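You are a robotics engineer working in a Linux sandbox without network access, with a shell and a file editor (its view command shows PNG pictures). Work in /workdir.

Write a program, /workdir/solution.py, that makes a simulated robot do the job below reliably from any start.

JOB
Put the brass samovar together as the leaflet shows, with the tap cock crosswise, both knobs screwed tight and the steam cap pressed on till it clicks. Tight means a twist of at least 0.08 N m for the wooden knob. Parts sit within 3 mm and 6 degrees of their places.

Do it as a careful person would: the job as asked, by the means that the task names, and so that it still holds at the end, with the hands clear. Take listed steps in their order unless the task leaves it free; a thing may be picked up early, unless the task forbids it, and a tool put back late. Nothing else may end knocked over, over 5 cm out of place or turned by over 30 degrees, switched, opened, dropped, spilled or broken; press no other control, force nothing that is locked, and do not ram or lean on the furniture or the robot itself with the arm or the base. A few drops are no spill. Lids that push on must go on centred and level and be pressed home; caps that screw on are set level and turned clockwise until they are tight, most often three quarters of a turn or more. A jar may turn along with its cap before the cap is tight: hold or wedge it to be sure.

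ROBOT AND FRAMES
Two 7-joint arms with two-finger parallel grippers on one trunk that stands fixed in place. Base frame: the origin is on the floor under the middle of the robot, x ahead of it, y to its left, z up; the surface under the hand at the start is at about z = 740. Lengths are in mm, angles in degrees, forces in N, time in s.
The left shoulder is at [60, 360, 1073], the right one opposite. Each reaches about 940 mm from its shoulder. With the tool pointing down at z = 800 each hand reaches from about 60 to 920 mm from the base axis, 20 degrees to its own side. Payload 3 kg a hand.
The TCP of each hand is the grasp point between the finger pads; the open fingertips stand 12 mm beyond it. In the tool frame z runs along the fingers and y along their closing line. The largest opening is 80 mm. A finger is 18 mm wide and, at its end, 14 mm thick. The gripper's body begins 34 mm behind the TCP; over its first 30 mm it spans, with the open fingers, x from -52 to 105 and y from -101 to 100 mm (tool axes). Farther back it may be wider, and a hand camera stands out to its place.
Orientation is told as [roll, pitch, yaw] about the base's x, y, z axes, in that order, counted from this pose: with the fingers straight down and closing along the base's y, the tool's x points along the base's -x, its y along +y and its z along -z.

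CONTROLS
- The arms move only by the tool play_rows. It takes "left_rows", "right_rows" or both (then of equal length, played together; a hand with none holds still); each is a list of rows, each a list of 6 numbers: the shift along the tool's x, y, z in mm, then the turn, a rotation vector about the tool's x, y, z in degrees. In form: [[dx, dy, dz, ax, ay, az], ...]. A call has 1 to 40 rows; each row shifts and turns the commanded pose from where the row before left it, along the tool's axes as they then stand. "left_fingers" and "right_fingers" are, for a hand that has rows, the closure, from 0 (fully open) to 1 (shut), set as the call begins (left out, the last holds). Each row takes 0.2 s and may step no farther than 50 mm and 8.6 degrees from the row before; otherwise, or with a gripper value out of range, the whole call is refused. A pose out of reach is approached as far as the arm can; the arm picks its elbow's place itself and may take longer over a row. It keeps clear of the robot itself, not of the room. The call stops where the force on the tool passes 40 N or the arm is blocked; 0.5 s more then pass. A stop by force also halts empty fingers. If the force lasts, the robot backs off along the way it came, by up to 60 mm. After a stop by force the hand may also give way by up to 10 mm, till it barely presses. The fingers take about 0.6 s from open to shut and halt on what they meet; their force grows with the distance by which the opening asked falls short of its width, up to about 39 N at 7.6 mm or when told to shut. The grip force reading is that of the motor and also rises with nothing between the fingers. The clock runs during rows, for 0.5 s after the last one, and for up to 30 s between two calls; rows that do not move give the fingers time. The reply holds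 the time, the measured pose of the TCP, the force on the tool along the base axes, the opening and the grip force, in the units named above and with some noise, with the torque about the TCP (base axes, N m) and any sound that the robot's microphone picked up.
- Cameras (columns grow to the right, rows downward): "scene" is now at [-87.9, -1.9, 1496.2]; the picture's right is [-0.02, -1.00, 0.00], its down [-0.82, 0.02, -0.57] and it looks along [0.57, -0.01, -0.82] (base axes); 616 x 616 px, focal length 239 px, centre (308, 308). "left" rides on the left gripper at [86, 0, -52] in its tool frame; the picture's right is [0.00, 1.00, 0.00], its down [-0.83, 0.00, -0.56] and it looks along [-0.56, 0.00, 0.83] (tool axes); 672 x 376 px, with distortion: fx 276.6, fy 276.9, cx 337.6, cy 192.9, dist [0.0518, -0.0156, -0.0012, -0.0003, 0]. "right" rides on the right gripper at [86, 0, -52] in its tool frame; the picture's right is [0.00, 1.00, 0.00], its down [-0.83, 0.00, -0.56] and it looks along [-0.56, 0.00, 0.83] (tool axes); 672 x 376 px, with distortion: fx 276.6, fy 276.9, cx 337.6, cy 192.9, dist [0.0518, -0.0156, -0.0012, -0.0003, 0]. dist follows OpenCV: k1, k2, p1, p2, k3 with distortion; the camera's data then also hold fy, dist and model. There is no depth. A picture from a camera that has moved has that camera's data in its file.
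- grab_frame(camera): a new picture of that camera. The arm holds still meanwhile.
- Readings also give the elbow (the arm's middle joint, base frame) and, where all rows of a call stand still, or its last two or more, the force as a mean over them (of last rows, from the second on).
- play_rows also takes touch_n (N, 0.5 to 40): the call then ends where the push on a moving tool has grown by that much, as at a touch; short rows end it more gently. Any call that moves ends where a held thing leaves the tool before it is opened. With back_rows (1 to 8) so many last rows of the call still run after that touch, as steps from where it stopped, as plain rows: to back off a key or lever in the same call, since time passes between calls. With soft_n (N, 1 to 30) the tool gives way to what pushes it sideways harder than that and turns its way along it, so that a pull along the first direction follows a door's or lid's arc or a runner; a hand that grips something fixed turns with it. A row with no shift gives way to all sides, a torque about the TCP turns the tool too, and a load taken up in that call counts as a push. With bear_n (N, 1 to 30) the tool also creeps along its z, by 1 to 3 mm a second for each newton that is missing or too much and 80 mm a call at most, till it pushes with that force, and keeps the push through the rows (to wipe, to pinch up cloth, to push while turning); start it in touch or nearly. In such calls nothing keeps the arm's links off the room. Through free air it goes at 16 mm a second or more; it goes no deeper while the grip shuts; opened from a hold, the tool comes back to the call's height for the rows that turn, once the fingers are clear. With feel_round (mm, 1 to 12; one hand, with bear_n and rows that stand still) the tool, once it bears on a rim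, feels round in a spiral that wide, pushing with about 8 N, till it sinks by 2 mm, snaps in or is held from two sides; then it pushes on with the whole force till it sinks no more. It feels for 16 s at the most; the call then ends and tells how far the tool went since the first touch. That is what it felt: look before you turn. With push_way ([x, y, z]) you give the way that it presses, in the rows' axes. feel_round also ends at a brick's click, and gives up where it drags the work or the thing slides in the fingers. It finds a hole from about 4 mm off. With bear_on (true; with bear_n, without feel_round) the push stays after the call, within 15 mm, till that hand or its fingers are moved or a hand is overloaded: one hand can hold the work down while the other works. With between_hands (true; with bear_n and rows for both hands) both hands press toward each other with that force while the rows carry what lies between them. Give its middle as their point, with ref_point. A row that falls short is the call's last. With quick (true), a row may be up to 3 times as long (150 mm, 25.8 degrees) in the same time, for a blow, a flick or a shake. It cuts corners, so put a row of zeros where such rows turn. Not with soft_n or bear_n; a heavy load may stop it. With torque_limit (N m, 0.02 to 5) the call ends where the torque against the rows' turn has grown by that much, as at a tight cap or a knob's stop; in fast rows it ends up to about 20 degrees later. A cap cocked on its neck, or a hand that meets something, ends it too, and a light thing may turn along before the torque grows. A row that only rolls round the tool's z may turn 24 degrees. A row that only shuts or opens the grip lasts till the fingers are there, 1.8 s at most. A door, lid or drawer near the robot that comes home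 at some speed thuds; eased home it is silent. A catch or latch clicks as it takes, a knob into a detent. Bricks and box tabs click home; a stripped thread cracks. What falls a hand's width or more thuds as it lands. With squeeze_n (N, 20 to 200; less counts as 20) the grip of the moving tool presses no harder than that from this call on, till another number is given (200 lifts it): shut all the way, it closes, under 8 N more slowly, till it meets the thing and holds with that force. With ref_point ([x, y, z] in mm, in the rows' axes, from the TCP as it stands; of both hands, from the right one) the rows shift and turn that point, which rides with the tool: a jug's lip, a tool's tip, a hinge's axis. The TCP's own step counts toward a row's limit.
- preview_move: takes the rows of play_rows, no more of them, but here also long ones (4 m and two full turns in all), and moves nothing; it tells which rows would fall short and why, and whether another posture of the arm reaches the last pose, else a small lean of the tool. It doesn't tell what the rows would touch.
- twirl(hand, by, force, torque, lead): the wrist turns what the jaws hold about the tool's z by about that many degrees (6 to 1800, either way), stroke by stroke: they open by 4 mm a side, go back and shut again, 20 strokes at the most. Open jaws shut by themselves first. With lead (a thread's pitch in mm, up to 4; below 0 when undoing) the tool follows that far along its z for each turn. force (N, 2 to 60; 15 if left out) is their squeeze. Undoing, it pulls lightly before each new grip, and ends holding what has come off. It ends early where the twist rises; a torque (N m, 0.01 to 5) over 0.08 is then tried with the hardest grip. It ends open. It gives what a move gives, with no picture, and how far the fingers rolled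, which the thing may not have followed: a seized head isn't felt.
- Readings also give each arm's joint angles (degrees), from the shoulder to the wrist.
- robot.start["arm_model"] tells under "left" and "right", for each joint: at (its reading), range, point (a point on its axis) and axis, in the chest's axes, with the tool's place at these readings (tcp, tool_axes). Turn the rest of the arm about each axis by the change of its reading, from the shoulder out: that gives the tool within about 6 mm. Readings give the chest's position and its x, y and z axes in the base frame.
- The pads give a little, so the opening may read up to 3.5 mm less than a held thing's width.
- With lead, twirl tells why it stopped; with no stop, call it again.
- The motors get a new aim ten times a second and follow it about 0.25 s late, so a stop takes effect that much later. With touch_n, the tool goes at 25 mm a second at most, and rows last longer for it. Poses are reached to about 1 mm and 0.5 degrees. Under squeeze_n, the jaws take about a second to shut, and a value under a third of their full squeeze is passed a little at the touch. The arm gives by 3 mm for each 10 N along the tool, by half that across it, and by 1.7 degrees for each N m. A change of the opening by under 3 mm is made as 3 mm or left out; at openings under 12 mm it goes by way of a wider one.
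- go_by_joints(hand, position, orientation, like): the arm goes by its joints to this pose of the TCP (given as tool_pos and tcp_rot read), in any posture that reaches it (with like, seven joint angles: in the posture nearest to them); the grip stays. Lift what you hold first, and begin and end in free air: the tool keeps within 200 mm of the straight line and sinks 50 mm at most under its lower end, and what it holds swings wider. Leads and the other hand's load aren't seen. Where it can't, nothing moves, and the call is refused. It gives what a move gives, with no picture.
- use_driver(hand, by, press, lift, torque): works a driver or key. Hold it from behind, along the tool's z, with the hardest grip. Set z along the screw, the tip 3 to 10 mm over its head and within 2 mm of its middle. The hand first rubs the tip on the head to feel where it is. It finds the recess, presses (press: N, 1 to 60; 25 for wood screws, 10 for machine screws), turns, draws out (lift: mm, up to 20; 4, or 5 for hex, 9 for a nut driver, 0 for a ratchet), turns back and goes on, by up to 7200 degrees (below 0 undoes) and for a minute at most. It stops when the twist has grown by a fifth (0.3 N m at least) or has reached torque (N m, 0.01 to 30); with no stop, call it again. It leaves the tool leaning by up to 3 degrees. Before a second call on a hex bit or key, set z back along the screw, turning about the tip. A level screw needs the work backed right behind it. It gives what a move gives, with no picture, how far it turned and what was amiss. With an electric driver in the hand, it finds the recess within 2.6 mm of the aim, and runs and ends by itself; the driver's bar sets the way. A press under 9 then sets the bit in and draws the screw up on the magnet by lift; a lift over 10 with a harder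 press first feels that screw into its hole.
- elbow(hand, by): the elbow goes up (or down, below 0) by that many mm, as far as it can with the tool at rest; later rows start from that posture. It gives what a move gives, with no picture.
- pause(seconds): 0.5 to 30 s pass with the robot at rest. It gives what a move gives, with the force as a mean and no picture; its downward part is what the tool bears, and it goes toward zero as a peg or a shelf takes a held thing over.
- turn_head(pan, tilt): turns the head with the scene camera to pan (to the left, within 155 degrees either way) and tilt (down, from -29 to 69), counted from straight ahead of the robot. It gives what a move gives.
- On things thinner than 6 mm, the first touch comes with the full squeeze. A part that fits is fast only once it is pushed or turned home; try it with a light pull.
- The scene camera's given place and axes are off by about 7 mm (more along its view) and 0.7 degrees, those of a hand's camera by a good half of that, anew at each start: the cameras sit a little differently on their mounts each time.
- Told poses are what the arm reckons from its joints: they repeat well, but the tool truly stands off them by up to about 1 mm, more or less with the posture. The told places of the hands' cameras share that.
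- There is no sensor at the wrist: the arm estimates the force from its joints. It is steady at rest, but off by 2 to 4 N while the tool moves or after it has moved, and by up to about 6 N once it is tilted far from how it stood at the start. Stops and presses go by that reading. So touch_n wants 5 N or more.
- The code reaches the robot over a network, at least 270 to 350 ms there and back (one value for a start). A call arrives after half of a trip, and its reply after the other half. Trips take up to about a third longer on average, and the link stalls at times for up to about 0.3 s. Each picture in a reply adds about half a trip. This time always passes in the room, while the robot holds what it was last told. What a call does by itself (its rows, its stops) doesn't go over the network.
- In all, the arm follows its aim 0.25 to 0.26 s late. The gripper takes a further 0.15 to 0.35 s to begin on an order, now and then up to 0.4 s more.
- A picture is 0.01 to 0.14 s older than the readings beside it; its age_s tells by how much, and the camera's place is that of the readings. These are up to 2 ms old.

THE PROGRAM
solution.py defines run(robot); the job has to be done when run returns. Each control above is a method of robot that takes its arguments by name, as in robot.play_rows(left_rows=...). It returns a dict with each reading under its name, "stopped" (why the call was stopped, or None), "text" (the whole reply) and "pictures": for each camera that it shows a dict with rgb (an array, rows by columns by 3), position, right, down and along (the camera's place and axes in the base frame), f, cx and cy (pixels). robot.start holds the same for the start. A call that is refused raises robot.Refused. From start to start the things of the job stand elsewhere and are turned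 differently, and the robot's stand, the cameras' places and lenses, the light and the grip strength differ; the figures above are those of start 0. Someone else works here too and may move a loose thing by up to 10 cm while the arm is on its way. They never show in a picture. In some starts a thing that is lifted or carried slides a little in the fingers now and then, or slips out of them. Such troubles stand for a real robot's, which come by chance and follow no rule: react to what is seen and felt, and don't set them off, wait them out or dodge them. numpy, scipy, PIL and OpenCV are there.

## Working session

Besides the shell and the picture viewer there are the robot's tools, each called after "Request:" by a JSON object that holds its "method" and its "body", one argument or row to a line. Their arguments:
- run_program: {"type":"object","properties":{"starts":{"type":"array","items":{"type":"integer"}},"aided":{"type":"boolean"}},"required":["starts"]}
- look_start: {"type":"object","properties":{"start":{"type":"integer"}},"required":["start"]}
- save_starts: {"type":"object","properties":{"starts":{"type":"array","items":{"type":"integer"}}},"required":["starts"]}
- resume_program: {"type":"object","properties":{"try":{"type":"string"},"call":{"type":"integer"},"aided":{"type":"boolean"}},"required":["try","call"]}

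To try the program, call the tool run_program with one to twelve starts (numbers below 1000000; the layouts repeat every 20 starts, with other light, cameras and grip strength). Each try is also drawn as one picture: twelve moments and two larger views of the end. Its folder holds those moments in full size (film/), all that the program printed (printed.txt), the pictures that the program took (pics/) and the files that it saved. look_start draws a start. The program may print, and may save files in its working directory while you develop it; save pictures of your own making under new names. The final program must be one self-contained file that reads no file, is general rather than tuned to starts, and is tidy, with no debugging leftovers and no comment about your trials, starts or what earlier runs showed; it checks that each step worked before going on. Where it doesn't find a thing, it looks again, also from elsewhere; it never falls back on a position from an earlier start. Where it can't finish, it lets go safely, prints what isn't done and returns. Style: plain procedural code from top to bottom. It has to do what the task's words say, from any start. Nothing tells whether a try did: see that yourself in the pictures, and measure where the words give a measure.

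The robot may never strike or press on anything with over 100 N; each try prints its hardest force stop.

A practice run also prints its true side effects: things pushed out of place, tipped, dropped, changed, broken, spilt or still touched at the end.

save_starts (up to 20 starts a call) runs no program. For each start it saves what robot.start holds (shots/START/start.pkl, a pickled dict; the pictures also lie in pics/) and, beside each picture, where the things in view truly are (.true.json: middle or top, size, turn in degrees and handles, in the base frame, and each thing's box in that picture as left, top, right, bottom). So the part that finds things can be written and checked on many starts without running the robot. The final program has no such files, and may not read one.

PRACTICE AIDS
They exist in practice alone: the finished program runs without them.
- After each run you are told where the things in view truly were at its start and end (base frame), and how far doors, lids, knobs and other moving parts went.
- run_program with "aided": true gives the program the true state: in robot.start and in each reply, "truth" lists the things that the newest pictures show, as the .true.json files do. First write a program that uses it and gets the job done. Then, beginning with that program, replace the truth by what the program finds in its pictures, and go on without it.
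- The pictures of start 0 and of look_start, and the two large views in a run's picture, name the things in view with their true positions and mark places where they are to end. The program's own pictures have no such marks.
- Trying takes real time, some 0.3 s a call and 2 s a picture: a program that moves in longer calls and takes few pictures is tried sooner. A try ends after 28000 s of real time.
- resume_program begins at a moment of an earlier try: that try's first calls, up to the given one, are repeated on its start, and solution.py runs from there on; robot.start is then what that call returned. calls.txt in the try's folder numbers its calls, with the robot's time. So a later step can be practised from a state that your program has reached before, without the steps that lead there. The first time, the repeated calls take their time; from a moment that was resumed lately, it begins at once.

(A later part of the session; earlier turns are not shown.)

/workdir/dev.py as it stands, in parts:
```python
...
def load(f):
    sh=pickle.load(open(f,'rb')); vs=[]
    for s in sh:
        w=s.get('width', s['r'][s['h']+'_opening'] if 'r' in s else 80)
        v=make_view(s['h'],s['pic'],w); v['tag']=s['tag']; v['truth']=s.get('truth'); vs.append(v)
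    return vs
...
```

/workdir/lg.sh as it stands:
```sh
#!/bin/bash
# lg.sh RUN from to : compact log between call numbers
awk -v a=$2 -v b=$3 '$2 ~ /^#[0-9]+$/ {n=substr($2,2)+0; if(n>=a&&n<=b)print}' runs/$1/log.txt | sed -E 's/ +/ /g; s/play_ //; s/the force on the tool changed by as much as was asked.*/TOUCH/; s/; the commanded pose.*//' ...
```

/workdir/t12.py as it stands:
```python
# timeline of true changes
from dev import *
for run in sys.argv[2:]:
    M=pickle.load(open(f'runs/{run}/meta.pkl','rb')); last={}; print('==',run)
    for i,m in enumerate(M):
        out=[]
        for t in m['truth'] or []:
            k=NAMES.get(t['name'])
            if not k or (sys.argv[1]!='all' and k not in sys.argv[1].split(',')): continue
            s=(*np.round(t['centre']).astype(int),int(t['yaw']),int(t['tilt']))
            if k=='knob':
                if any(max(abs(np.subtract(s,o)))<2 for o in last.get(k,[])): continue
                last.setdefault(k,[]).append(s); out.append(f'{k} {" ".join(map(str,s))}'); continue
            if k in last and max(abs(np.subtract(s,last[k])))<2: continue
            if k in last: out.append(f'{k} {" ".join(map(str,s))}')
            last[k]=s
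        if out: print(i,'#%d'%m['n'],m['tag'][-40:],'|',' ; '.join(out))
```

Request:
{"method": "run_program", "body": {
  "starts": [124,125,126,127,128,129,130,131,132,133,134,135],
  "aided": true
}}

```text
start 124: the program ran to its end; ended at 2210 s after 787 calls; force stops 0; side effects: none; picture: runs/017_start124/film.png
truly, at the start (base frame, mm): samovar foot middle [555.0, 36.0, 771.0], turned 170.0 degrees; fire grate middle [495.0, 243.0, 753.0], turned 90.0 degrees; samovar boiler middle [701.0, 287.0, 824.0], turned -86.0 degrees; tap cock middle [515.0, 153.0, 769.0], turned 86.0 degrees; samovar lid middle [680.0, -321.0, 754.0], turned -86.0 degrees; samovar crown middle [634.0, -168.0, 760.0], turned -55.0 degrees; small teapot middle [496.0, -454.0, 776.0], turned -152.0 degrees; small teapot lid middle [717.0, -495.0, 755.0], turned 155.0 degrees; wooden knob middle [698.0, -11.0, 751.0], turned -160.0 degrees; wooden knob middle [681.0, -55.0, 751.0], turned 0.0 degrees; steam cap middle [458.0, 142.0, 748.0], turned 179.0 degrees; leaflet middle [940.0, -293.0, 873.0], turned -103.0 degrees
truly, at the end (base frame, mm): samovar foot middle [621.0, -20.0, 771.0], turned 139.0 degrees; samovar boiler middle [582.0, -21.0, 878.0], turned -88.0 degrees; tap cock middle [500.0, -24.0, 855.0], turned -89.0 degrees; samovar lid middle [622.0, -20.0, 927.0], turned -89.0 degrees; samovar crown middle [621.0, -20.0, 962.0], turned -24.0 degrees; small teapot middle [621.0, -17.0, 1008.0], turned -89.0 degrees; small teapot lid middle [621.0, -20.0, 1052.0], turned 127.0 degrees; wooden knob middle [624.0, -78.0, 942.0], turned -29.0 degrees; wooden knob middle [621.0, 38.0, 942.0], turned -39.0 degrees; steam cap middle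 [678.0, -19.0, 936.0], turned -142.0 degrees
TEST ['cap', 'cock']
test set up
the knob 2 is not on the lid
the knob 2 is not where it was
the knob 2 is not where it was
the right hand was stopped on its way (stopped in row 15 (right hand): the held thing left the tool; the commanded pose is now the measured one)
the cap is not where it was
the samovar is put together
END 0 2210.1 real 2878

start 125: the program ran to its end; ended at 210 s after 82 calls; force stops 0; side effects: csam knob0 is still touched; picture: runs/017_start125/film.png
truly, at the start (base frame, mm): samovar foot middle [591.0, -18.0, 771.0], turned -70.0 degrees; fire grate middle [414.0, 101.0, 753.0], turned -60.0 degrees; samovar boiler middle [677.0, 256.0, 824.0], turned -170.0 degrees; tap cock middle [375.0, 176.0, 769.0], turned -138.0 degrees; samovar lid middle [534.0, -245.0, 754.0], turned -90.0 degrees; samovar crown middle [423.0, -443.0, 760.0], turned 152.0 degrees; small teapot middle [366.0, -246.0, 776.0], turned -87.0 degrees; small teapot lid middle [586.0, -473.0, 755.0], turned -121.0 degrees; wooden knob middle [458.0, -9.0, 751.0], turned -149.0 degrees; wooden knob middle [323.0, 67.0, 751.0], turned 23.0 degrees; steam cap middle [328.0, -1.0, 748.0], turned 125.0 degrees; leaflet middle [819.0, -259.0, 873.0], turned -86.0 degrees
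truly, at the end (base frame, mm): samovar foot middle [591.0, -18.0, 771.0], turned -70.0 degrees; fire grate middle [414.0, 101.0, 753.0], turned -60.0 degrees; samovar boiler middle [677.0, 256.0, 824.0], turned -170.0 degrees; tap cock middle [375.0, 176.0, 769.0], turned -138.0 degrees; samovar lid middle [534.0, -245.0, 754.0], turned -90.0 degrees; samovar crown middle [423.0, -443.0, 760.0], turned 152.0 degrees; small teapot middle [366.0, -246.0, 776.0], turned -87.0 degrees; small teapot lid middle [586.0, -473.0, 755.0], turned -121.0 degrees; wooden knob middle [581.0, -260.0, 1492.0], turned -91.0 degrees; wooden knob middle [323.0, 67.0, 751.0], turned 23.0 degrees; steam cap middle [328.0, -1.0, 748.0], turned 125.0 degrees
TEST ['knob', 'lidturn']
the left hand did not get the knob 1
there is no free place for the knob 1
there is no free place for the knob 1
there is no free place for the knob 1
there is no free place for the knob 1
there is no free place for the knob 1
there is no free place for the knob 1
there is no free place for the knob 1
there is no free place for the knob 1
there is no free place for the knob 1
there is no free place for the knob 1
there is no free place for the knob 1
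there is no free place for the knob 1
not done: grate, boiler, cock, lid, knob 1, knob 2, cap, crown, teapot, teapot lid
END 13 209.8 real 306

start 126: the program ran to its end; ended at 2954 s after 1200 calls; force stops 1, the hardest at 40 N; side effects: none; picture: runs/017_start126/film.png
truly, at the start (base frame, mm): samovar foot middle [630.0, 214.0, 771.0], turned -43.0 degrees; fire grate middle [479.0, 271.0, 753.0], turned -80.0 degrees; samovar boiler middle [692.0, 525.0, 824.0], turned -154.0 degrees; tap cock middle [386.0, 436.0, 769.0], turned 70.0 degrees; samovar lid middle [542.0, 11.0, 754.0], turned 93.0 degrees; samovar crown middle [655.0, -350.0, 760.0], turned -174.0 degrees; small teapot middle [441.0, -318.0, 776.0], turned 148.0 degrees; small teapot lid middle [624.0, -145.0, 755.0], turned 129.0 degrees; wooden knob middle [379.0, 94.0, 751.0], turned -38.0 degrees; wooden knob middle [395.0, -16.0, 751.0], turned 57.0 degrees; steam cap middle [491.0, 408.0, 748.0], turned -15.0 degrees
truly, at the end (base frame, mm): samovar foot middle [642.0, -2.0, 771.0], turned -41.0 degrees; samovar boiler middle [602.0, -2.0, 878.0], turned -90.0 degrees; tap cock middle [521.0, -2.0, 855.0], turned -78.0 degrees; samovar lid middle [643.0, -2.0, 927.0], turned -89.0 degrees; samovar crown middle [673.0, -372.0, 769.0], turned 59.0 degrees; small teapot middle [441.0, -318.0, 776.0], turned 148.0 degrees; small teapot lid middle [638.0, -339.0, 755.0], turned 127.0 degrees; wooden knob middle [643.0, 56.0, 942.0], turned 51.0 degrees; wooden knob middle [644.0, -60.0, 942.0], turned 33.0 degrees; steam cap middle [699.0, -1.0, 936.0], turned 61.0 degrees
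TEST ['crown', 'loose']
test set up
the right hand did not get the crown
the left hand did not get the crown
the left hand did not get the crown
the left hand did not get the crown
the right hand did not get the crown
the right hand did not get the crown
the right hand did not get the crown
the right hand did not get the crown
the left hand did not get the crown
the left hand did not get the crown
the left hand did not get the crown
not done: cock, crown, teapot, teapot lid
END 4 2953.8 real 3444

start 127: the program ran to its end; ended at 1618 s after 569 calls; force stops 0; side effects: none; picture: runs/017_start127/film.png
truly, at the start (base frame, mm): samovar foot middle [621.0, 104.0, 771.0], turned -80.0 degrees; fire grate middle [330.0, 418.0, 753.0], turned -108.0 degrees; samovar boiler middle [510.0, 331.0, 824.0], turned -92.0 degrees; tap cock middle [501.0, 564.0, 769.0], turned -171.0 degrees; samovar lid middle [656.0, -276.0, 754.0], turned 1.0 degrees; samovar crown middle [411.0, -62.0, 760.0], turned -10.0 degrees; small teapot middle [444.0, -395.0, 776.0], turned -120.0 degrees; small teapot lid middle [418.0, -197.0, 755.0], turned 66.0 degrees; wooden knob middle [533.0, -14.0, 751.0], turned 108.0 degrees; wooden knob middle [585.0, -42.0, 751.0], turned 45.0 degrees; steam cap middle [410.0, 84.0, 748.0], turned -176.0 degrees; leaflet middle [860.0, -170.0, 873.0], turned -92.0 degrees
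truly, at the end (base frame, mm): samovar foot middle [641.0, 0.0, 771.0], turned -79.0 degrees; samovar boiler middle [602.0, -1.0, 878.0], turned -89.0 degrees; tap cock middle [520.0, -3.0, 855.0], turned -90.0 degrees; samovar lid middle [641.0, 0.0, 927.0], turned -89.0 degrees; samovar crown middle [642.0, 0.0, 962.0], turned -10.0 degrees; small teapot middle [643.0, 4.0, 1008.0], turned -87.0 degrees; small teapot lid middle [643.0, 1.0, 1052.0], turned 39.0 degrees; wooden knob middle [642.0, -58.0, 942.0], turned -99.0 degrees; wooden knob middle [640.0, 58.0, 942.0], turned 8.0 degrees
TEST ['cap', 'cockturn']
the samovar is put together
END 0 1618.3 real 2363

start 128: the program ran to its end; ended at 2222 s after 787 calls; force stops 0; side effects: none; picture: runs/017_start128/film.png
truly, at the start (base frame, mm): samovar foot middle [677.0, 80.0, 771.0], turned 60.0 degrees; fire grate middle [460.0, 424.0, 753.0], turned -98.0 degrees; samovar boiler middle [823.0, 346.0, 824.0], turned -94.0 degrees; tap cock middle [511.0, 291.0, 769.0], turned -24.0 degrees; samovar lid middle [669.0, -130.0, 754.0], turned -179.0 degrees; samovar crown middle [521.0, 40.0, 760.0], turned 110.0 degrees; small teapot middle [577.0, -331.0, 776.0], turned -138.0 degrees; small teapot lid middle [743.0, -356.0, 755.0], turned 116.0 degrees; wooden knob middle [821.0, -110.0, 751.0], turned -50.0 degrees; wooden knob middle [510.0, -39.0, 751.0], turned -125.0 degrees; steam cap middle [574.0, 367.0, 748.0], turned 5.0 degrees
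truly, at the end (base frame, mm): samovar foot middle [601.0, -21.0, 771.0], turned 30.0 degrees; samovar boiler middle [562.0, -24.0, 878.0], turned -86.0 degrees; tap cock middle [479.0, -30.0, 855.0], turned 92.0 degrees; samovar lid middle [602.0, -20.0, 927.0], turned -87.0 degrees; samovar crown middle [602.0, -21.0, 962.0], turned 114.0 degrees; small teapot middle [603.0, -18.0, 1008.0], turned -85.0 degrees; small teapot lid middle [603.0, -22.0, 1052.0], turned 91.0 degrees; wooden knob middle [605.0, -78.0, 942.0], turned -76.0 degrees; wooden knob middle [599.0, 38.0, 942.0], turned 164.0 degrees
TEST ['cock', 'lidturn']
test set up
it found no way there; nothing moved
it found no way there; nothing moved
the cock is no longer where it was seen
the cock is no longer where it was seen
the cock is no longer where it was seen
the samovar is put together
END 0 2221.6 real 2890

start 129: the program ran to its end; ended at 1888 s after 646 calls; force stops 0; side effects: none; picture: runs/017_start129/film.png
truly, at the start (base frame, mm): samovar foot middle [751.0, 71.0, 771.0], turned -114.0 degrees; fire grate middle [596.0, 247.0, 753.0], turned -178.0 degrees; samovar boiler middle [848.0, 375.0, 824.0], turned 158.0 degrees; tap cock middle [473.0, 174.0, 769.0], turned 50.0 degrees; samovar lid middle [754.0, -136.0, 754.0], turned 19.0 degrees; samovar crown middle [601.0, -141.0, 760.0], turned 45.0 degrees; small teapot middle [775.0, -355.0, 776.0], turned -175.0 degrees; small teapot lid middle [608.0, -463.0, 755.0], turned -99.0 degrees; wooden knob middle [477.0, 108.0, 751.0], turned 13.0 degrees; wooden knob middle [529.0, 6.0, 751.0], turned -146.0 degrees; steam cap middle [585.0, -63.0, 748.0], turned 6.0 degrees; leaflet middle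 [989.0, -286.0, 873.0], turned -93.0 degrees
truly, at the end (base frame, mm): samovar foot middle [621.0, -20.0, 771.0], turned -144.0 degrees; samovar boiler middle [582.0, -20.0, 878.0], turned -91.0 degrees; tap cock middle [500.0, -18.0, 855.0], turned -91.0 degrees; samovar lid middle [623.0, -20.0, 927.0], turned -89.0 degrees; samovar crown middle [623.0, -20.0, 962.0], turned 44.0 degrees; small teapot middle [622.0, -16.0, 1008.0], turned -91.0 degrees; small teapot lid middle [622.0, -20.0, 1052.0], turned -130.0 degrees; wooden knob middle [624.0, -78.0, 942.0], turned 11.0 degrees; wooden knob middle [622.0, 38.0, 942.0], turned 105.0 degrees
TEST ['capagain', 'knob']
test set up
the right hand was stopped (stopped in row 4 (right hand): the held thing left the tool; the commanded pose is now the measured one)
the left hand was stopped on its way (stopped in row 4 (left hand): the held thing left the tool; the commanded pose is now the measured one)
the left hand was stopped on its way (stopped in row 17 (left hand): the held thing left the tool; the commanded pose is now the measured one)
the samovar is put together
END 0 1888.3 real 2589

start 130: the program ran to its end; ended at 2378 s after 988 calls; force stops 0; side effects: none; picture: runs/017_start130/film.png
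truly, at the start (base frame, mm): samovar foot middle [793.0, 136.0, 771.0], turned -126.0 degrees; fire grate middle [443.0, 160.0, 753.0], turned -91.0 degrees; samovar boiler middle [744.0, 438.0, 824.0], turned 96.0 degrees; tap cock middle [555.0, 115.0, 769.0], turned 70.0 degrees; samovar lid middle [577.0, -61.0, 754.0], turned -30.0 degrees; samovar crown middle [561.0, -353.0, 760.0], turned -120.0 degrees; small teapot middle [428.0, -307.0, 776.0], turned 64.0 degrees; small teapot lid middle [789.0, -319.0, 755.0], turned -17.0 degrees; wooden knob middle [551.0, -235.0, 751.0], turned -50.0 degrees; wooden knob middle [661.0, 189.0, 751.0], turned -131.0 degrees; steam cap middle [548.0, 312.0, 748.0], turned -28.0 degrees
truly, at the end (base frame, mm): samovar foot middle [620.0, 19.0, 771.0], turned -156.0 degrees; samovar boiler middle [581.0, 19.0, 878.0], turned -90.0 degrees; tap cock middle [498.0, 20.0, 855.0], turned -90.0 degrees; samovar lid middle [621.0, -418.0, 782.0], turned -55.0 degrees; samovar crown middle [615.0, -445.0, 760.0], turned 9.0 degrees; small teapot middle [428.0, -307.0, 776.0], turned 64.0 degrees; small teapot lid middle [789.0, -319.0, 755.0], turned -17.0 degrees; wooden knob middle [622.0, 434.0, 757.0], turned -83.0 degrees; wooden knob middle [562.0, -260.0, 757.0], turned -46.0 degrees; steam cap middle [548.0, 312.0, 748.0], turned -28.0 degrees
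TEST ['crown']
test set up
the lid is not where it was
the place for the knob 1 is not to be seen
the place for the knob 1 is not to be seen
the place for the knob 1 is not to be seen
there is nothing under the knob 1
the place for the knob 1 is not to be seen
the place for the knob 1 is not to be seen
the place for the knob 1 is not to be seen
there is nothing under the knob 1
the place for the knob 1 is not to be seen
the place for the knob 1 is not to be seen
not done: cock, lid, knob 1, knob 2, cap, crown, teapot, teapot lid
END 9 2378.2 real 2737

start 131: the program ran to its end; ended at 1791 s after 574 calls; force stops 0; side effects: none; picture: runs/017_start131/film.png
truly, at the start (base frame, mm): samovar foot middle [636.0, 84.0, 771.0], turned 63.0 degrees; fire grate middle [472.0, -9.0, 753.0], turned -1.0 degrees; samovar boiler middle [628.0, 390.0, 824.0], turned -91.0 degrees; tap cock middle [517.0, 101.0, 769.0], turned -97.0 degrees; samovar lid middle [716.0, -129.0, 754.0], turned -27.0 degrees; samovar crown middle [466.0, -114.0, 760.0], turned 118.0 degrees; small teapot middle [562.0, -430.0, 776.0], turned 101.0 degrees; small teapot lid middle [566.0, -241.0, 755.0], turned 14.0 degrees; wooden knob middle [590.0, -43.0, 751.0], turned -95.0 degrees; wooden knob middle [598.0, -313.0, 751.0], turned 178.0 degrees; steam cap middle [461.0, -244.0, 748.0], turned 152.0 degrees
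truly, at the end (base frame, mm): samovar foot middle [619.0, 40.0, 771.0], turned 63.0 degrees; samovar boiler middle [579.0, 39.0, 878.0], turned -89.0 degrees; tap cock middle [497.0, 38.0, 855.0], turned 90.0 degrees; samovar lid middle [618.0, 40.0, 927.0], turned -89.0 degrees; samovar crown middle [620.0, 40.0, 962.0], turned 104.0 degrees; small teapot middle [620.0, 42.0, 1008.0], turned -89.0 degrees; small teapot lid middle [620.0, 39.0, 1052.0], turned -16.0 degrees; wooden knob middle [619.0, -18.0, 942.0], turned -124.0 degrees; wooden knob middle [617.0, 98.0, 942.0], turned -66.0 degrees
TEST ['cock', 'knob']
test set up
the samovar is put together
END 0 1790.9 real 2482

start 132: the program ran to its end; ended at 600 s after 246 calls; force stops 0; side effects: csam knob1 is still touched; picture: runs/017_start132/film.png
truly, at the start (base frame, mm): samovar foot middle [736.0, -18.0, 771.0], turned -104.0 degrees; fire grate middle [557.0, 188.0, 753.0], turned 4.0 degrees; samovar boiler middle [876.0, 272.0, 824.0], turned 54.0 degrees; tap cock middle [494.0, 279.0, 769.0], turned -22.0 degrees; samovar lid middle [701.0, -229.0, 754.0], turned -174.0 degrees; samovar crown middle [495.0, -273.0, 760.0], turned -134.0 degrees; small teapot middle [510.0, -457.0, 776.0], turned 156.0 degrees; small teapot lid middle [699.0, -381.0, 755.0], turned 29.0 degrees; wooden knob middle [826.0, -170.0, 751.0], turned -46.0 degrees; wooden knob middle [528.0, -354.0, 751.0], turned 151.0 degrees; steam cap middle [642.0, 327.0, 748.0], turned -148.0 degrees; leaflet middle [965.0, -254.0, 873.0], turned -91.0 degrees
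truly, at the end (base frame, mm): samovar foot middle [601.0, -20.0, 771.0], turned -134.0 degrees; samovar boiler middle [562.0, -21.0, 878.0], turned -88.0 degrees; tap cock middle [480.0, -24.0, 855.0], turned -88.0 degrees; samovar lid middle [601.0, -19.0, 927.0], turned -85.0 degrees; samovar crown middle [495.0, -273.0, 760.0], turned -134.0 degrees; small teapot middle [510.0, -457.0, 776.0], turned 156.0 degrees; small teapot lid middle [699.0, -381.0, 755.0], turned 29.0 degrees; wooden knob middle [826.0, -170.0, 751.0], turned -46.0 degrees; wooden knob middle [623.0, 309.0, 1458.0], turned -117.0 degrees
TEST []
it found no way there; nothing moved
it found no way there; nothing moved
it found no way there; nothing moved
it found no way there; nothing moved
it found no way there; nothing moved
it found no way there; nothing moved
it found no way there; nothing moved
there is no clear way for the left hand
there is no clear way for the left hand
there is no clear way for the left hand
there is no clear way for the left hand
there is no clear way for the left hand
there is no clear way for the left hand
not done: cock, lid, knob 1, knob 2, cap, crown, teapot, teapot lid
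END 9 599.9 real 802

start 133: the program ran to its end; ended at 1614 s after 541 calls; force stops 0; side effects: none; picture: runs/017_start133/film.png
truly, at the start (base frame, mm): samovar foot middle [740.0, 236.0, 771.0], turned 172.0 degrees; fire grate middle [361.0, 363.0, 753.0], turned -170.0 degrees; samovar boiler middle [628.0, 561.0, 824.0], turned 126.0 degrees; tap cock middle [382.0, 213.0, 769.0], turned 45.0 degrees; samovar lid middle [588.0, -2.0, 754.0], turned 117.0 degrees; samovar crown middle [461.0, 167.0, 760.0], turned -167.0 degrees; small teapot middle [470.0, -183.0, 776.0], turned -161.0 degrees; small teapot lid middle [670.0, -250.0, 755.0], turned 168.0 degrees; wooden knob middle [395.0, -11.0, 751.0], turned -103.0 degrees; wooden knob middle [598.0, -257.0, 751.0], turned 57.0 degrees; steam cap middle [554.0, 178.0, 748.0], turned 46.0 degrees; leaflet middle [857.0, -200.0, 873.0], turned -80.0 degrees
truly, at the end (base frame, mm): samovar foot middle [621.0, 20.0, 771.0], turned 171.0 degrees; samovar boiler middle [581.0, 17.0, 878.0], turned -86.0 degrees; tap cock middle [500.0, 11.0, 855.0], turned -86.0 degrees; samovar lid middle [620.0, 20.0, 927.0], turned -90.0 degrees; samovar crown middle [621.0, 21.0, 962.0], turned -163.0 degrees; small teapot middle [620.0, 24.0, 1008.0], turned -85.0 degrees; small teapot lid middle [621.0, 20.0, 1052.0], turned 144.0 degrees; wooden knob middle [620.0, -38.0, 942.0], turned 145.0 degrees; wooden knob middle [620.0, 78.0, 942.0], turned -113.0 degrees
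TEST []
it found no way there; nothing moved
it found no way there; nothing moved
the samovar is put together
END 0 1613.4 real 2264

start 134: the program ran to its end; ended at 1649 s after 498 calls; force stops 0; side effects: none; picture: runs/017_start134/film.png
truly, at the start (base frame, mm): samovar foot middle [702.0, 154.0, 771.0], turned -170.0 degrees; fire grate middle [502.0, 241.0, 753.0], turned 59.0 degrees; samovar boiler middle [777.0, 441.0, 824.0], turned 124.0 degrees; tap cock middle [495.0, 520.0, 769.0], turned 166.0 degrees; samovar lid middle [674.0, -86.0, 754.0], turned 100.0 degrees; samovar crown middle [482.0, 72.0, 760.0], turned 98.0 degrees; small teapot middle [484.0, -273.0, 776.0], turned -73.0 degrees; small teapot lid middle [619.0, -296.0, 755.0], turned -161.0 degrees; wooden knob middle [537.0, -60.0, 751.0], turned 80.0 degrees; wooden knob middle [425.0, 234.0, 751.0], turned 36.0 degrees; steam cap middle [570.0, 396.0, 748.0], turned -160.0 degrees; leaflet middle [950.0, -166.0, 873.0], turned -96.0 degrees
truly, at the end (base frame, mm): samovar foot middle [620.0, -40.0, 771.0], turned 161.0 degrees; samovar boiler middle [581.0, -42.0, 878.0], turned -88.0 degrees; tap cock middle [499.0, -45.0, 855.0], turned -88.0 degrees; samovar lid middle [621.0, -41.0, 927.0], turned -88.0 degrees; samovar crown middle [622.0, -41.0, 962.0], turned 70.0 degrees; small teapot middle [621.0, -38.0, 1008.0], turned -87.0 degrees; small teapot lid middle [622.0, -42.0, 1052.0], turned -174.0 degrees; wooden knob middle [623.0, -99.0, 942.0], turned 33.0 degrees; wooden knob middle [618.0, 17.0, 942.0], turned 84.0 degrees; steam cap middle [677.0, -39.0, 936.0], turned 2.0 degrees
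TEST []
the grate is no longer where it was seen
the samovar is put together
END 0 1649.0 real 2224

start 135: the program ran to its end; ended at 1575 s after 503 calls; force stops 0; side effects: none; picture: runs/017_start135/film.png
truly, at the start (base frame, mm): samovar foot middle [552.0, -43.0, 771.0], turned 127.0 degrees; fire grate middle [453.0, 206.0, 753.0], turned 179.0 degrees; samovar boiler middle [630.0, 195.0, 824.0], turned -94.0 degrees; tap cock middle [490.0, 415.0, 769.0], turned -119.0 degrees; samovar lid middle [667.0, -296.0, 754.0], turned -174.0 degrees; samovar crown middle [454.0, -253.0, 760.0], turned -41.0 degrees; small teapot middle [491.0, -407.0, 776.0], turned -20.0 degrees; small teapot lid middle [700.0, -79.0, 755.0], turned 60.0 degrees; wooden knob middle [422.0, -150.0, 751.0], turned -160.0 degrees; wooden knob middle [385.0, -43.0, 751.0], turned -109.0 degrees; steam cap middle [397.0, 123.0, 748.0], turned 138.0 degrees; leaflet middle [896.0, -246.0, 873.0], turned -88.0 degrees
truly, at the end (base frame, mm): samovar foot middle [621.0, -21.0, 771.0], turned 141.0 degrees; samovar boiler middle [581.0, -21.0, 878.0], turned -89.0 degrees; tap cock middle [499.0, -22.0, 855.0], turned -90.0 degrees; samovar lid middle [622.0, -20.0, 927.0], turned -87.0 degrees; samovar crown middle [621.0, -20.0, 962.0], turned -40.0 degrees; small teapot middle [621.0, -17.0, 1008.0], turned -89.0 degrees; small teapot lid middle [621.0, -20.0, 1052.0], turned 61.0 degrees; wooden knob middle [618.0, 38.0, 942.0], turned 13.0 degrees; wooden knob middle [625.0, -78.0, 942.0], turned 68.0 degrees; steam cap middle [678.0, -17.0, 936.0], turned -41.0 degrees
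TEST []
the left hand was stopped on its way (stopped in row 35 (left hand): the held thing left the tool; the commanded pose is now the measured one)
the samovar is put together
END 0 1574.5 real 2207
```

```bash
cd /workdir; cp -r src src_c6; for r in 132 133 128; do echo == $r; grep -n ">untwist" runs/017_start$r/log.txt | head -12 | tr '\n' ' '; echo; done; for r in 124 126 127 129 130 131 134 135; do echo -n "$r:"; grep -c ">untwist" runs/017_start$r/log.txt; done; n=$(grep ">untwist" runs/017_start132/log.txt | head -1 | sed -E 's/.*#([0-9]+).*/\1/'); ./lg.sh 017_start132 $((n-8)) $((n+16)) 230
```

```text
== 132
475:   532 #208      >untwist left 482:   538 #211     >untwist left 489:   545 #214     >untwist left 496:   551 #217     >untwist left 503:   558 #220     >untwist left 510:   564 #223     >untwist left 517:   570 #226     >untwist left 524:   577 #229     >untwist left 534:   582 #231     >untwist left 544:   586 #233     >untwist left 554:   591 #235     >untwist left 564:   596 #237     >untwist left 
== 133
722:   968 #334      >untwist left 729:   974 #337     >untwist left 736:   980 #340     >untwist left 
== 128
676:   706 #274      >untwist left 683:   714 #277     >untwist left 690:   720 #280     >untwist left 1696:  2212 #782   >untwist left 
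124:0
126:0
127:0
129:0
130:0
131:0
134:0
135:0
 512 #200 snap 56 left
 512 #200 refine 2 knob 1 0.44 <621.5 281.0 877.4 y89.9 l45.1> d[0.6 1.2 1.7]
 514 #201 . l 4 {'left_fingers': 0.5974999999999999} <621.6 324.4 920.4 y89.8 l45.2> F [ 0.9 0.4 -0.5] o 32.5 j [122, -126, -117] -132 
 517 #202 . l 9 {'touch_n': 8} <621.6 303.4 899.6 y89.8 l45.2> F [ 2. 1.4 -0.7] o 32.5 j [125, -128, -117] -134 
 517 #202 >squeeze left knob 1 <621.5 281.0 877.4 y89.9 l45.1> <0.0 0.0 31.0 y-0.0 l0.0> 19.20
 518 #203 . l 2 <621.7 303.4 899.7 y89.8 l45.2> F [ 1.9 1.5 -0.7] o 32.5 j [125, -128, -117] -134 
 520 #204 . l 2 {'left_fingers': 1.0} <621.8 303.4 899.7 y89.7 l45.2> F [ 2.7 1.5 -0.7] o 19.4 j [125, -128, -117] -134 
 521 #205 . r 2 {'right_fingers': 0.5475} <620.7 279.6 879.2 y-90.4 l44.9> F [ 0.8 -0.7 0. ] o 36.2 j [41, 8, -83] -87 
 523 #206 . r 6 <621.5 230.2 928.4 y-90.4 l44.9> F [ 0.4 -0.5 0.5] o 36.2 j [38, 8, -88] -92 
 525 #207 . l 3 <621.8 320.4 917.2 y89.8 l45.2> F [ 0.6 -0.1 -1.6] o 19.4 j [123, -126, -117] -133 
 532 #208 . r 31 {'right_fingers': 0.0} <430.4 -520.3 1080.8 y-180.0 l0.2> F [ 0.8 -0.1 1.1] o 80.0 j [3, -24, -13] -23 
 532 #208 >set_aside left
 532 #208 >set_down left <620.0 460.0 740.0 y150.0 l0.0>
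 532 #208 >untwist left
 533 #209 . l 2 <621.9 320.9 916.9 y89.8 l45.2> F [ 1.6 -0.2 -0.9] o 19.4 j [122, -126, -117] -133 
 533 #209 >let_go
 536 #210 . pause r 0 {'seconds': 1.5} <430.8 -520.0 1080.7 y-179.9 l0.1> F [1.4 0.2 0.9] o 80.0 j [3, -24, -13] -23 
 538 #211 . l 7 <622.1 320.3 972.0 y89.8 l45.2> F [ 1.2 0.2 -1.1] o 19.4 j [118, -122, -115] -128 
 538 #211 >set_aside left
 538 #211 >set_down left <620.0 460.0 740.0 y150.0 l0.0>
 538 #211 >untwist left
 540 #212 . l 2 <622.1 320.3 971.9 y89.8 l45.2> F [ 0.9 0.3 -1.1] o 19.4 j [118, -122, -115] -128 
 540 #212 >let_go
 542 #213 . pause r 0 {'seconds': 1.5} <430.8 -520.0 1080.7 y-179.9 l0.1> F [1.8 0.3 0.6] o 80.0 j [3, -24, -13] -23 
 545 #214 . l 7 <622.0 320.2 1026.8 y89.8 l45.2> F [ 1.5 -1. -1.9] o 19.4 j [114, -118, -113] -123 
 545 #214 >set_aside left
 545 #214 >set_down left <620.0 460.0 740.0 y150.0 l0.0>
 545 #214 >untwist left
 546 #215 . l 2 <622.0 320.1 1026.7 y89.8 l45.2> F [ 1.4 -0.9 -2. ] o 19.4 j [114, -118, -113] -123 
 546 #215 >let_go
 549 #216 . pause r 0 {'seconds': 1.5} <430.6 -519.9 1080.8 y-179.9 l0.1> F [3. 0.7 0.3] o 80.0 j [3, -24, -13] -23 
 551 #217 . l 7 <621.7 320.4 1081.5 y89.8 l45.2> F [ 1.6 0.2 -1.9] o 19.4 j [111, -116, -112] -118 
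 551 #217 >set_aside left
 551 #217 >set_down left <620.0 460.0 740.0 y150.0 l0.0>
 551 #217 >untwist left
 553 #218 . l 2 <621.7 320.4 1081.5 y89.8 l45.2> F [ 1.6 0.2 -2.1] o 19.4 j [111, -116, -112] -118 
 553 #218 >let_go
 556 #219 . pause r 0 {'seconds': 1.5} <430.6 -519.9 1080.8 y-179.9 l0.1> F [ 3.8 2.3 -0.5] o 80.0 j [3, -24, -13] -23 
 558 #220 . l 7 <621.8 319.6 1136.6 y89.8 l45.2> F [ 1.5 -0.2 -1.1] o 19.4 j [108, -115, -109] -113 
 558 #220 >set_aside left
 558 #220 >set_down left <620.0 460.0 740.0 y150.0 l0.0>
 558 #220 >untwist left
 559 #221 . l 2 <621.7 319.6 1136.5 y89.8 l45.2> F [ 1.5 -0.1 -1. ] o 19.4 j [108, -115, -109] -113 
 559 #221 >let_go
 562 #222 . pause r 0 {'seconds': 1.5} <430.6 -519.9 1080.8 y-179.9 l0.1> F [3.3 2.8 0.6] o 80.0 j [3, -24, -13] -23 
 564 #223 . l 7 <621.8 320.0 1191.6 y89.8 l45.2> F [ 1.6 -0.5 -1.1] o 19.4 j [105, -113, -106] -105 
 564 #223 >set_aside left
 564 #223 >set_down left <620.0 460.0 740.0 y150.0 l0.0>
 564 #223 >untwist left
 566 #224 . l 2 <621.9 320.0 1191.6 y89.8 l45.2> F [ 1.6 -0.4 -1. ] o 19.4 j [105, -113, -106] -105 
 566 #224 >let_go
```

```bash
cd /workdir; grep -n "go_by" runs/017_start1*/calls.txt | cut -c1-330 | head -30
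```

```text
runs/017_start128/calls.txt:282:282 726.3 s go_by_joints
runs/017_start128/calls.txt:784:784 2216.8 s go_by_joints
runs/017_start133/calls.txt:342:342 985.9 s go_by_joints
```

```bash
cd /workdir; ./lg.sh 017_start133 326 344 200; echo; ./lg.sh 017_start128 266 284 200; echo;  ./lg.sh 017_start128 778 786 200; python3 -c "
import pickle
s=pickle.load(open('shots/0/start.pkl','rb'))
for j in s['arm_model']['left']['joints'] if 'joints' in s['arm_model']['left'] else [s['arm_model']['left']]: print(j)
print({k:v for k,v in s['arm_model']['left'].items() if k!='joints'})"
```

```text
 949 #326 snap 84 left
 949 #326 refine 2 knob 2 0.44 <538.9 279.6 847.6 y90.4 l45.0> d[-1.1 -0.5 -0.4]
 951 #327 . l 5 {'left_fingers': 0.5974999999999999} <538.5 322.1 890.9 y90.6 l45.0> F [ 1.7 0.2 -1.8] o 31.9 j [115, -122, -128] -140 
 954 #328 . l 9 {'touch_n': 8} <539.3 301.7 870.0 y90.6 l45.0> F [ 0.2 1.2 -0.9] o 31.9 j [118, -123, -128] -142 
 954 #328 >squeeze left knob 2 <538.9 279.6 847.6 y90.4 l45.0> <0.0 0.0 31.0 y-0.0 l0.0> 19.20
 955 #329 . l 2 <539.2 301.7 870.0 y90.6 l45.0> F [ 0.2 1.3 -0.9] o 31.9 j [118, -123, -128] -142 
 956 #330 . l 2 {'left_fingers': 1.0} <539.3 301.7 870.0 y90.6 l45.0> F [ 0.9 1.5 -0.7] o 19.4 j [118, -123, -128] -142 
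 958 #331 . r 2 {'right_fingers': 0.5475} <539.8 279.8 850.7 y-90.0 l45.0> F [-1.6 2.5 -2.7] o 36.5 j [39, 18, -92] -102 
 960 #332 . r 6 <540.0 229.9 900.4 y-90.0 l45.0> F [-1.7 1.1 -2.4] o 36.5 j [34, 19, -96] -105 
 961 #333 . l 3 <539.1 318.8 887.5 y90.6 l45.0> F [ 1.6 -1.5 -2.1] o 19.4 j [116, -123, -128] -140 
 968 #334 . r 31 {'right_fingers': 0.0} <430.2 -520.0 1080.4 y179.9 l0.0> F [ 0. 0.5 -0.6] o 80.0 j [-3, -18, -16] -23 
 968 #334 >set_aside left
 968 #334 >set_down left <520.0 320.0 740.0 y120.0 l0.0>
 968 #334 >untwist left
 970 #335 . l 2 <539.2 319.2 887.3 y90.6 l45.0> F [ 1.4 -0.8 -2.8] o 19.4 j [115, -123, -128] -140 
 970 #335 >let_go
 972 #336 . pause r 0 {'seconds': 1.5} <430.5 -519.9 1080.5 y179.9 l0.1> F [ 0.3 0.9 -0.9] o 80.0 j [-3, -18, -16] -23 
 974 #337 . l 7 <539.0 318.8 942.2 y90.6 l45.0> F [ 1.7 1. -3. ] o 19.4 j [109, -116, -128] -134 
 974 #337 >set_aside left
 974 #337 >set_down left <520.0 320.0 740.0 y120.0 l0.0>
 974 #337 >untwist left
 976 #338 . l 2 <538.9 318.9 942.0 y90.6 l45.0> F [ 1.6 1.1 -3. ] o 19.4 j [109, -116, -128] -134 
 976 #338 >let_go
 978 #339 . pause r 0 {'seconds': 1.5} <430.4 -519.9 1080.4 y179.9 l0.1> F [ 0.1 0.3 -0.4] o 80.0 j [-3, -18, -16] -23 
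 980 #340 . l 7 <539.2 318.8 997.0 y90.6 l45.0> F [ 1.2 0.2 -3.3] o 19.4 j [103, -112, -128] -128 
 980 #340 >set_aside left
 980 #340 >set_down left <520.0 320.0 740.0 y120.0 l0.0>
 980 #340 >untwist left
 982 #341 . l 2 <539.1 318.8 996.9 y90.6 l45.0> F [ 1.3 0.2 -3.3] o 19.4 j [103, -112, -128] -128 
 986 #342 . go_by l 0 {'position': [539.2, 319.8, 998.1], 'orientation': [-0.5, -45.0, -89.4], 'like': [4.91744218347783, 0.0, 0.0, 133.8, 0.0, 66.3, -128.4413178954168]} <539.1 318.8 996.9 y90.6 l45.
 990 #343 . l 16 <520.1 319.9 805.6 y119.8 l0.1> F [-1.2 -1. 0. ] o 19.4 j [73, -61, -98] -55 
 992 #344 . elbow l 0 {'by': 57.37336573059861} <519.7 320.6 805.6 y120.1 l0.1> F [-0.2 -0.1 -1.3] o 19.4 j [34, -25, -72] -55 
 992 #344 >lower left <520.0 320.0 740.0 y120.0 l0.0>

 685 #266 snap 68 right
 685 #266 refine 2 cock 0.64 <478.2 -21.5 828.5 y179.5 l0.5> d[-0.6 0.8 2.5] boiler 0.58 <600.7 -21.7 793.3 y-179.7 l0.0> d[-0.2 0.1 -0.7]
 685 #266 <inspect (False True)
 691 #267 . r 21 {'right_fingers': 0.0} <430.6 -520.4 1080.1 y179.9 l0.2> F [ 1.7 1.4 -1.7] o 80.0 j [-69, 41, -43] -23 
 691 #267 >pick left cock <0.0 0.0 46.0 y-0.0 l25.0> 37
 691 #267 >grasp left cock <0.0 0.0 46.0 y-0.0 l25.0> 37
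 696 #268 . l 21 {'left_fingers': 0.375} <477.2 -21.8 930.8 y179.5 l25.4> F [-2.9 1.5 0.5] o 50.0 j [-66, 114, 40] 84 
 698 #269 . elbow l 0 {'by': 27.016242118666014} <477.8 -21.6 930.9 y179.5 l25.4> F [-1.5 -0.1 -0.4] o 50.0 j [-88, 132, 66] 84 
 698 #270 snap 69 left
 698 #270 refine 1 cock 0.31 <477.8 -22.2 829.0 y179.5 l0.5> d[-0.3 -0.8 -0.2]
 701 #271 . l 12 {'touch_n': 8} <477.5 -21.3 879.4 y179.5 l25.3> F [-3.4 0.4 -0.9] o 50.0 j [-93, 137, 64] 96 
 701 #271 >squeeze left cock <478.2 -21.5 829.2 y179.5 l0.5> <0.0 0.0 46.0 y-0.0 l25.0> 37
 702 #272 . l 2 <477.4 -21.4 875.3 y179.5 l25.3> F [-3.9 0.3 -0.6] o 50.0 j [-94, 138, 65] 97 
 705 #273 . l 2 {'left_fingers': 1.0} <477.6 -21.4 875.4 y179.6 l25.3> F [-3.8 0.1 -0.2] o 36.8 j [-94, 138, 65] 97 
 706 #274 . l 4 <477.6 -21.3 901.0 y179.5 l25.3> F [-2.5 -0.8 -1.6] o 36.8 j [-91, 134, 65] 90 
 706 #274 >insert_cock left <478.2 -22.5 826.0 y-179.7 l0.0>
 706 #274 >hover left <478.2 -22.5 826.0 y-179.7 l0.0> 27
 706 #274 >untwist left
 709 #275 . l 11 <476.9 -21.6 1101.3 y179.5 l25.3> F [-2.2 -0.8 -1.1] o 36.8 j [-83, 131, 68] 62 
 709 #275 >let_go
 712 #276 . pause r 0 {'seconds': 1.5} <430.7 -520.3 1080.2 y180.0 l0.1> F [ 1.5 -0.2 -0.9] o 80.0 j [-69, 41, -43] -23 
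 714 #277 . l 7 <476.7 -21.9 1156.3 y179.5 l25.3> F [-2.3 -0.5 -1.2] o 36.8 j [-81, 132, 66] 58 
 714 #277 >set_aside left
 714 #277 >set_down left <700.0 320.0 740.0 y180.0 l0.0>
 714 #277 >untwist left
 716 #278 . l 2 <476.7 -21.9 1156.3 y179.6 l25.3> F [-2.3 -0.5 -1.2] o 36.8 j [-81, 132, 66] 59 
 716 #278 >let_go
 718 #279 . pause r 0 {'seconds': 1.5} <430.7 -520.3 1080.2 y180.0 l0.1> F [ 1.5 -0.2 -0.8] o 80.0 j [-69, 41, -43] -23 
 720 #280 . l 7 <476.1 -22.5 1211.7 y179.6 l25.3> F [-2.9 0.1 -2.3] o 36.8 j [-82, 134, 64] 56 
 720 #280 >set_aside left
 720 #280 >set_down left <700.0 320.0 740.0 y180.0 l0.0>
 720 #280 >untwist left
 722 #281 . l 2 <476.1 -22.4 1211.6 y179.6 l25.3> F [-2.9 0.2 -2.3] o 36.8 j [-82, 134, 64] 56 
 726 #282 . go_by l 0 {'position': [476.3, -23.3, 1212.1], 'orientation': [-0.3, -25.3, -0.4], 'like': [42.59246674832712, 0.0, 0.0, 114.0, 0.0, 63.2, 55.618738192589035]} <475.9 -22.1 1212.0 y179.4 l
 734 #283 . l 37 <697.5 321.0 820.6 y-179.7 l24.9> F [-3.5 1.3 -0.8] o 36.8 j [9, -5, 4] 4 
 734 #283 >lower left <700.0 320.0 740.0 y180.0 l0.0>
 739 #284 . l 22 {'touch_n': 6} <699.6 320.3 790.0 y179.8 l24.9> F [-2.8 0.8 -0.9] o 36.8 j [8, -4, 4] 4 {'stopped': "stopped in row 20 (left hand): TOUCH
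 739 #284 <lower 3.97
 739 #284 >release left

 2206 #778 . l 24 {'left_fingers': 0.0} <477.3 -28.2 1059.5 y47.2 l0.2> F [-2.7 -2.1 -0.1] o 79.8 j [-33, 85, -68] -90 
 2207 #779 . elbow l 0 {'by': 33.604304893540984} <477.3 -28.5 1058.9 y47.3 l0.1> F [-3. -1.9 0.5] o 79.8 j [-24, 70, -80] -90 
 2207 #780 snap 200 left
 2207 #780 refine 2 cock 0.63 <477.7 -29.4 824.9 y2.4 l2.4> d[ 0.2 -1.4 -1.1] boiler 0.59 <602.4 -21.0 792.7 y-176.1 l0.0> d[ 2.7 0.6 -1.3]
 2207 #780 <inspect (True True)
 2207 #780 >let_go
 2210 #781 . pause r 0 {'seconds': 1.5} <428.5 -520.1 1078.4 y179.8 l0.1> F [ 2. 2.6 -0.8] o 79.6 j [12, -32, -9] -23 
 2212 #782 . l 7 <477.5 -28.4 1114.6 y47.3 l0.2> F [-3.1 -1.8 -0.1] o 79.8 j [-27, 72, -84] -90 
 2212 #782 >untwist left
 2214 #783 . l 3 <477.9 -28.0 1154.7 y47.3 l0.2> F [-2.3 -1.6 0.8] o 79.8 j [-28, 73, -86] -90 
 2217 #784 . go_by l 0 {'position': [477.8, -28.8, 1155.2], 'orientation': [0.0, 0.2, -132.7], 'like': [42.92947459394684, 0.0, 0.0, 104.2, 0.0, 74.4, -89.7547250596636]} <478.1 -28.3 1154.7 y47.3 l0.
 2222 #785 . l 20 {'left_fingers': 0.0} <429.6 520.4 1081.3 y179.8 l0.3> F [-2.4 -0.6 0.4] o 79.8 j [-8, -14, -18] -24 
{'at': [-2.12, -14.02, 1.66, 143.82, 0.47, 50.17, -0.91], 'range': [[-164.0, 164.0], [-99.0, 99.0], [-164.0, 164.0], [6.0, 174.0], [-164.0, 164.0], [-33.0, 179.0], [-209.0, 119.0]], 'point': [[60.0, 360.0, 0.0], [60.0, 360.0, 0.0], [-16.5, 357.2, 306.6], [63.5, 357.7, 326.6], [411.3, 362.1, 144.2], [411.3, 362.1, 144.2], [499.4, 363.4, 37.2]], 'axis': [[0.0, 0.0, -1.0], [-0.037, 0.9993, 0.0], [0.2421, 0.009, -0.9702], [-0.0089, 0.9999, 0.007], [-0.7682, -0.0113, 0.6401], [-0.0141, 0.9999, 0.0007], [-0.0006, -0.0007, 1.0]], 'slides': [False, False, False, False, False, False, False], 'tcp': [499.4, 363.5, -62.8], 'tool_axes':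 [[-1.0, 0.0018, -0.0006], [0.0018, 1.0, 0.0007], [0.0006, 0.0007, -1.0]]}
{'at': [-2.12, -14.02, 1.66, 143.82, 0.47, 50.17, -0.91], 'range': [[-164.0, 164.0], [-99.0, 99.0], [-164.0, 164.0], [6.0, 174.0], [-164.0, 164.0], [-33.0, 179.0], [-209.0, 119.0]], 'point': [[60.0, 360.0, 0.0], [60.0, 360.0, 0.0], [-16.5, 357.2, 306.6], [63.5, 357.7, 326.6], [411.3, 362.1, 144.2], [411.3, 362.1, 144.2], [499.4, 363.4, 37.2]], 'axis': [[0.0, 0.0, -1.0], [-0.037, 0.9993, 0.0], [0.2421, 0.009, -0.9702], [-0.0089, 0.9999, 0.007], [-0.7682, -0.0113, 0.6401], [-0.0141, 0.9999, 0.0007], [-0.0006, -0.0007, 1.0]], 'slides': [False, False, False, False, False, False, False], 'tcp': [499.4, 363.5, -62.8], 'tool_axes': [[-1.0, 0.0018, -0.0006], [0.0018, 1.0, 0.0007], [0.0006, 0.0007, -1.0]]}
```

```bash
cd /workdir; python3 t12.py crown,lid 017_start130 | cut -c1-200 | head -40; grep -n -E "TEST|TROUBLE|>rearrange|>fit|<inspect|<identify.*|>set_down" runs/017_start130/log.txt | grep -v identify | cut -c1-150 | head -40
```

```text
== 017_start130
17 #54 take_stock: | crown 617 -362 769 -32 87
44 #124 re_site:/rearrange:cock/locate:left,cock | lid 621 -418 782 -55 27 ; crown 615 -445 760 9 0
136:    87 #33  TEST crown
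158:   116 #43  >set_down right <600.0 -380.0 768.0 y60.0 l68.0>
457:   261 #105   >rearrange lid
481:   308 #115    >set_down right <620.0 -420.0 740.0 y-150.0 l0.0>
489:   318 #119   >rearrange cock
514:   350 #132    >set_down left <500.0 240.0 740.0 y90.0 l0.0>
522:   362 #136   >rearrange knob 2
549:   387 #146    >set_down left <610.5 283.6 751.2 y-120.0 l88.0>
577:   424 #160   >set_down left <620.0 20.0 740.0 y-30.0 l0.0>
585:   436 #164  >fit grate
624:   483 #183  >fit boiler
670:   542 #208    <inspect (True True)
671:   542 #208  >fit cock
728:   609 #237    <inspect (True True)
729:   609 #237  >fit lid
746:   630 #245    !TROUBLE the lid is not where it was
747:   630 #245   !TROUBLE the lid is not where it was
969:   749 #302  >fit lid
977:   773 #306    <inspect (True True)
978:   773 #306  >fit knob 1
979:   773 #306   >rearrange knob 1
1009:   806 #318    >set_down right <630.5 -243.6 751.2 y120.0 l88.0>
1017:   817 #322   >rearrange knob 1
1068:   887 #350     >set_down left <620.0 440.0 740.0 y120.0 l0.0>
1084:   911 #359    !TROUBLE the place for the knob 1 is not to be seen
1085:   911 #359   !TROUBLE the place for the knob 1 is not to be seen
1289:  1036 #417  >fit knob 1
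1290:  1036 #417   >rearrange knob 1
1337:  1108 #441     >set_down right <560.0 -260.0 740.0 y150.0 l0.0>
1353:  1136 #450    !TROUBLE the place for the knob 1 is not to be seen
1354:  1136 #450   !TROUBLE the place for the knob 1 is not to be seen
1541:  1253 #507  >fit knob 1
1549:  1276 #511    !TROUBLE the place for the knob 1 is not to be seen
1550:  1276 #511   !TROUBLE the place for the knob 1 is not to be seen
1745:  1398 #569  >fit knob 1
1785:  1460 #587    !TROUBLE there is nothing under the knob 1
1786:  1460 #587   !TROUBLE there is nothing under the knob 1
1791:  1464 #589    >set_down right <560.0 -260.0 740.0 y0.0 l0.0>
1985:  1594 #650  >fit knob 1
1993:  1616 #654    !TROUBLE the place for the knob 1 is not to be seen
```

```bash
cd /workdir; python3 t12.py crown,cock 017_start126 | cut -c1-200 | head -60; grep -n -E "TEST|TROUBLE|>rearrange|>fit|<inspect|40 N|force on the tool (pass|exc)" runs/017_start126/log.txt | cut -c1-150 | head -50
```

```text
== 017_start126
17 #54 take_stock: | crown 653 -334 769 -104 87
47 #138 re_site:/rearrange:cock/locate:left,cock | crown 673 -372 769 59 87
50 #153 te:/rearrange:knob 1/locate:right,knob 1 | cock 460 161 769 0 0
75 #257 t:cock/insert_cock:right/spout_end:right | cock 519 0 882 -88 0
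76 #259 t:cock/insert_cock:right/spout_end:right | cock 519 1 872 -88 0
77 #261 t:cock/insert_cock:right/spout_end:right | cock 519 1 864 -88 0
78 #266 /put_right:right,cock/inspect:right,cock | cock 520 0 855 -89 0
95 #340 ut_right:left,knob 1/inspect:left,knob 1 | cock 521 -3 855 -87 0
107 #410 ut_right:left,knob 2/inspect:left,knob 2 | cock 519 -1 855 -88 0
158 #583 take_stock: | cock 521 -1 855 -88 0
347 #1062 take_stock: | cock 520 -3 855 -78 0
130:    83 #34  TEST crown
452:   251 #105   >rearrange lid
483:   311 #119   >rearrange teapot lid
513:   353 #134   >rearrange cock
544:   394 #149   >rearrange knob 1
633:   507 #193  >fit grate
673:   553 #213  >fit boiler
718:   610 #237    <inspect (True True)
719:   610 #237  >fit cock
777:   678 #267    <inspect (True True)
778:   678 #267  >fit lid
831:   748 #294    <inspect (True True)
832:   748 #294  >fit knob 1
873:   795 #313   TEST loose
885:   857 #320    <inspect (False True)
939:  1009 #341    <inspect (True True)
940:  1009 #341  >fit knob 2
941:  1009 #341   >rearrange knob 2
1089:  1338 #411    <inspect (True True)
1090:  1338 #411  >fit cap
1091:  1338 #411   >rearrange cap
1202:  1496 #472    <inspect (True True)
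1203:  1496 #472  >fit lid
1211:  1505 #476    <inspect (True False)
1231:  1532 #489    <inspect (True True)
1232:  1532 #489  >fit cock
1241:  1549 #494    <inspect (True True)
1242:  1549 #494  >fit crown
1253:  1568 #501    <inspect (False True)
1266:  1589 #509       !TROUBLE the right hand did not get the crown
1267:  1589 #509      !TROUBLE the right hand did not get the crown
1268:  1589 #509     !TROUBLE the right hand did not get the crown
1269:  1589 #509    !TROUBLE the right hand did not get the crown
1270:  1589 #509   !TROUBLE the right hand did not get the crown
1390:  1691 #566  >fit crown
1398:  1706 #570    <inspect (False True)
1410:  1725 #577       !TROUBLE the left hand did not get the crown
1411:  1725 #577      !TROUBLE the left hand did not get the crown
1412:  1725 #577     !TROUBLE the left hand did not get the crown
1413:  1725 #577    !TROUBLE the left hand did not get the crown
1414:  1725 #577   !TROUBLE the left hand did not get the crown
1534:  1826 #634  >fit crown
1542:  1841 #638    <inspect (False True)
1553:  1854 #644       !TROUBLE the left hand did not get the crown
1554:  1854 #644      !TROUBLE the left hand did not get the crown
1555:  1854 #644     !TROUBLE the left hand did not get the crown
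1556:  1854 #644    !TROUBLE the left hand did not get the crown
1557:  1854 #644   !TROUBLE the left hand did not get the crown
1678:  1958 #702  >fit crown
1686:  1972 #706    <inspect (False True)
```

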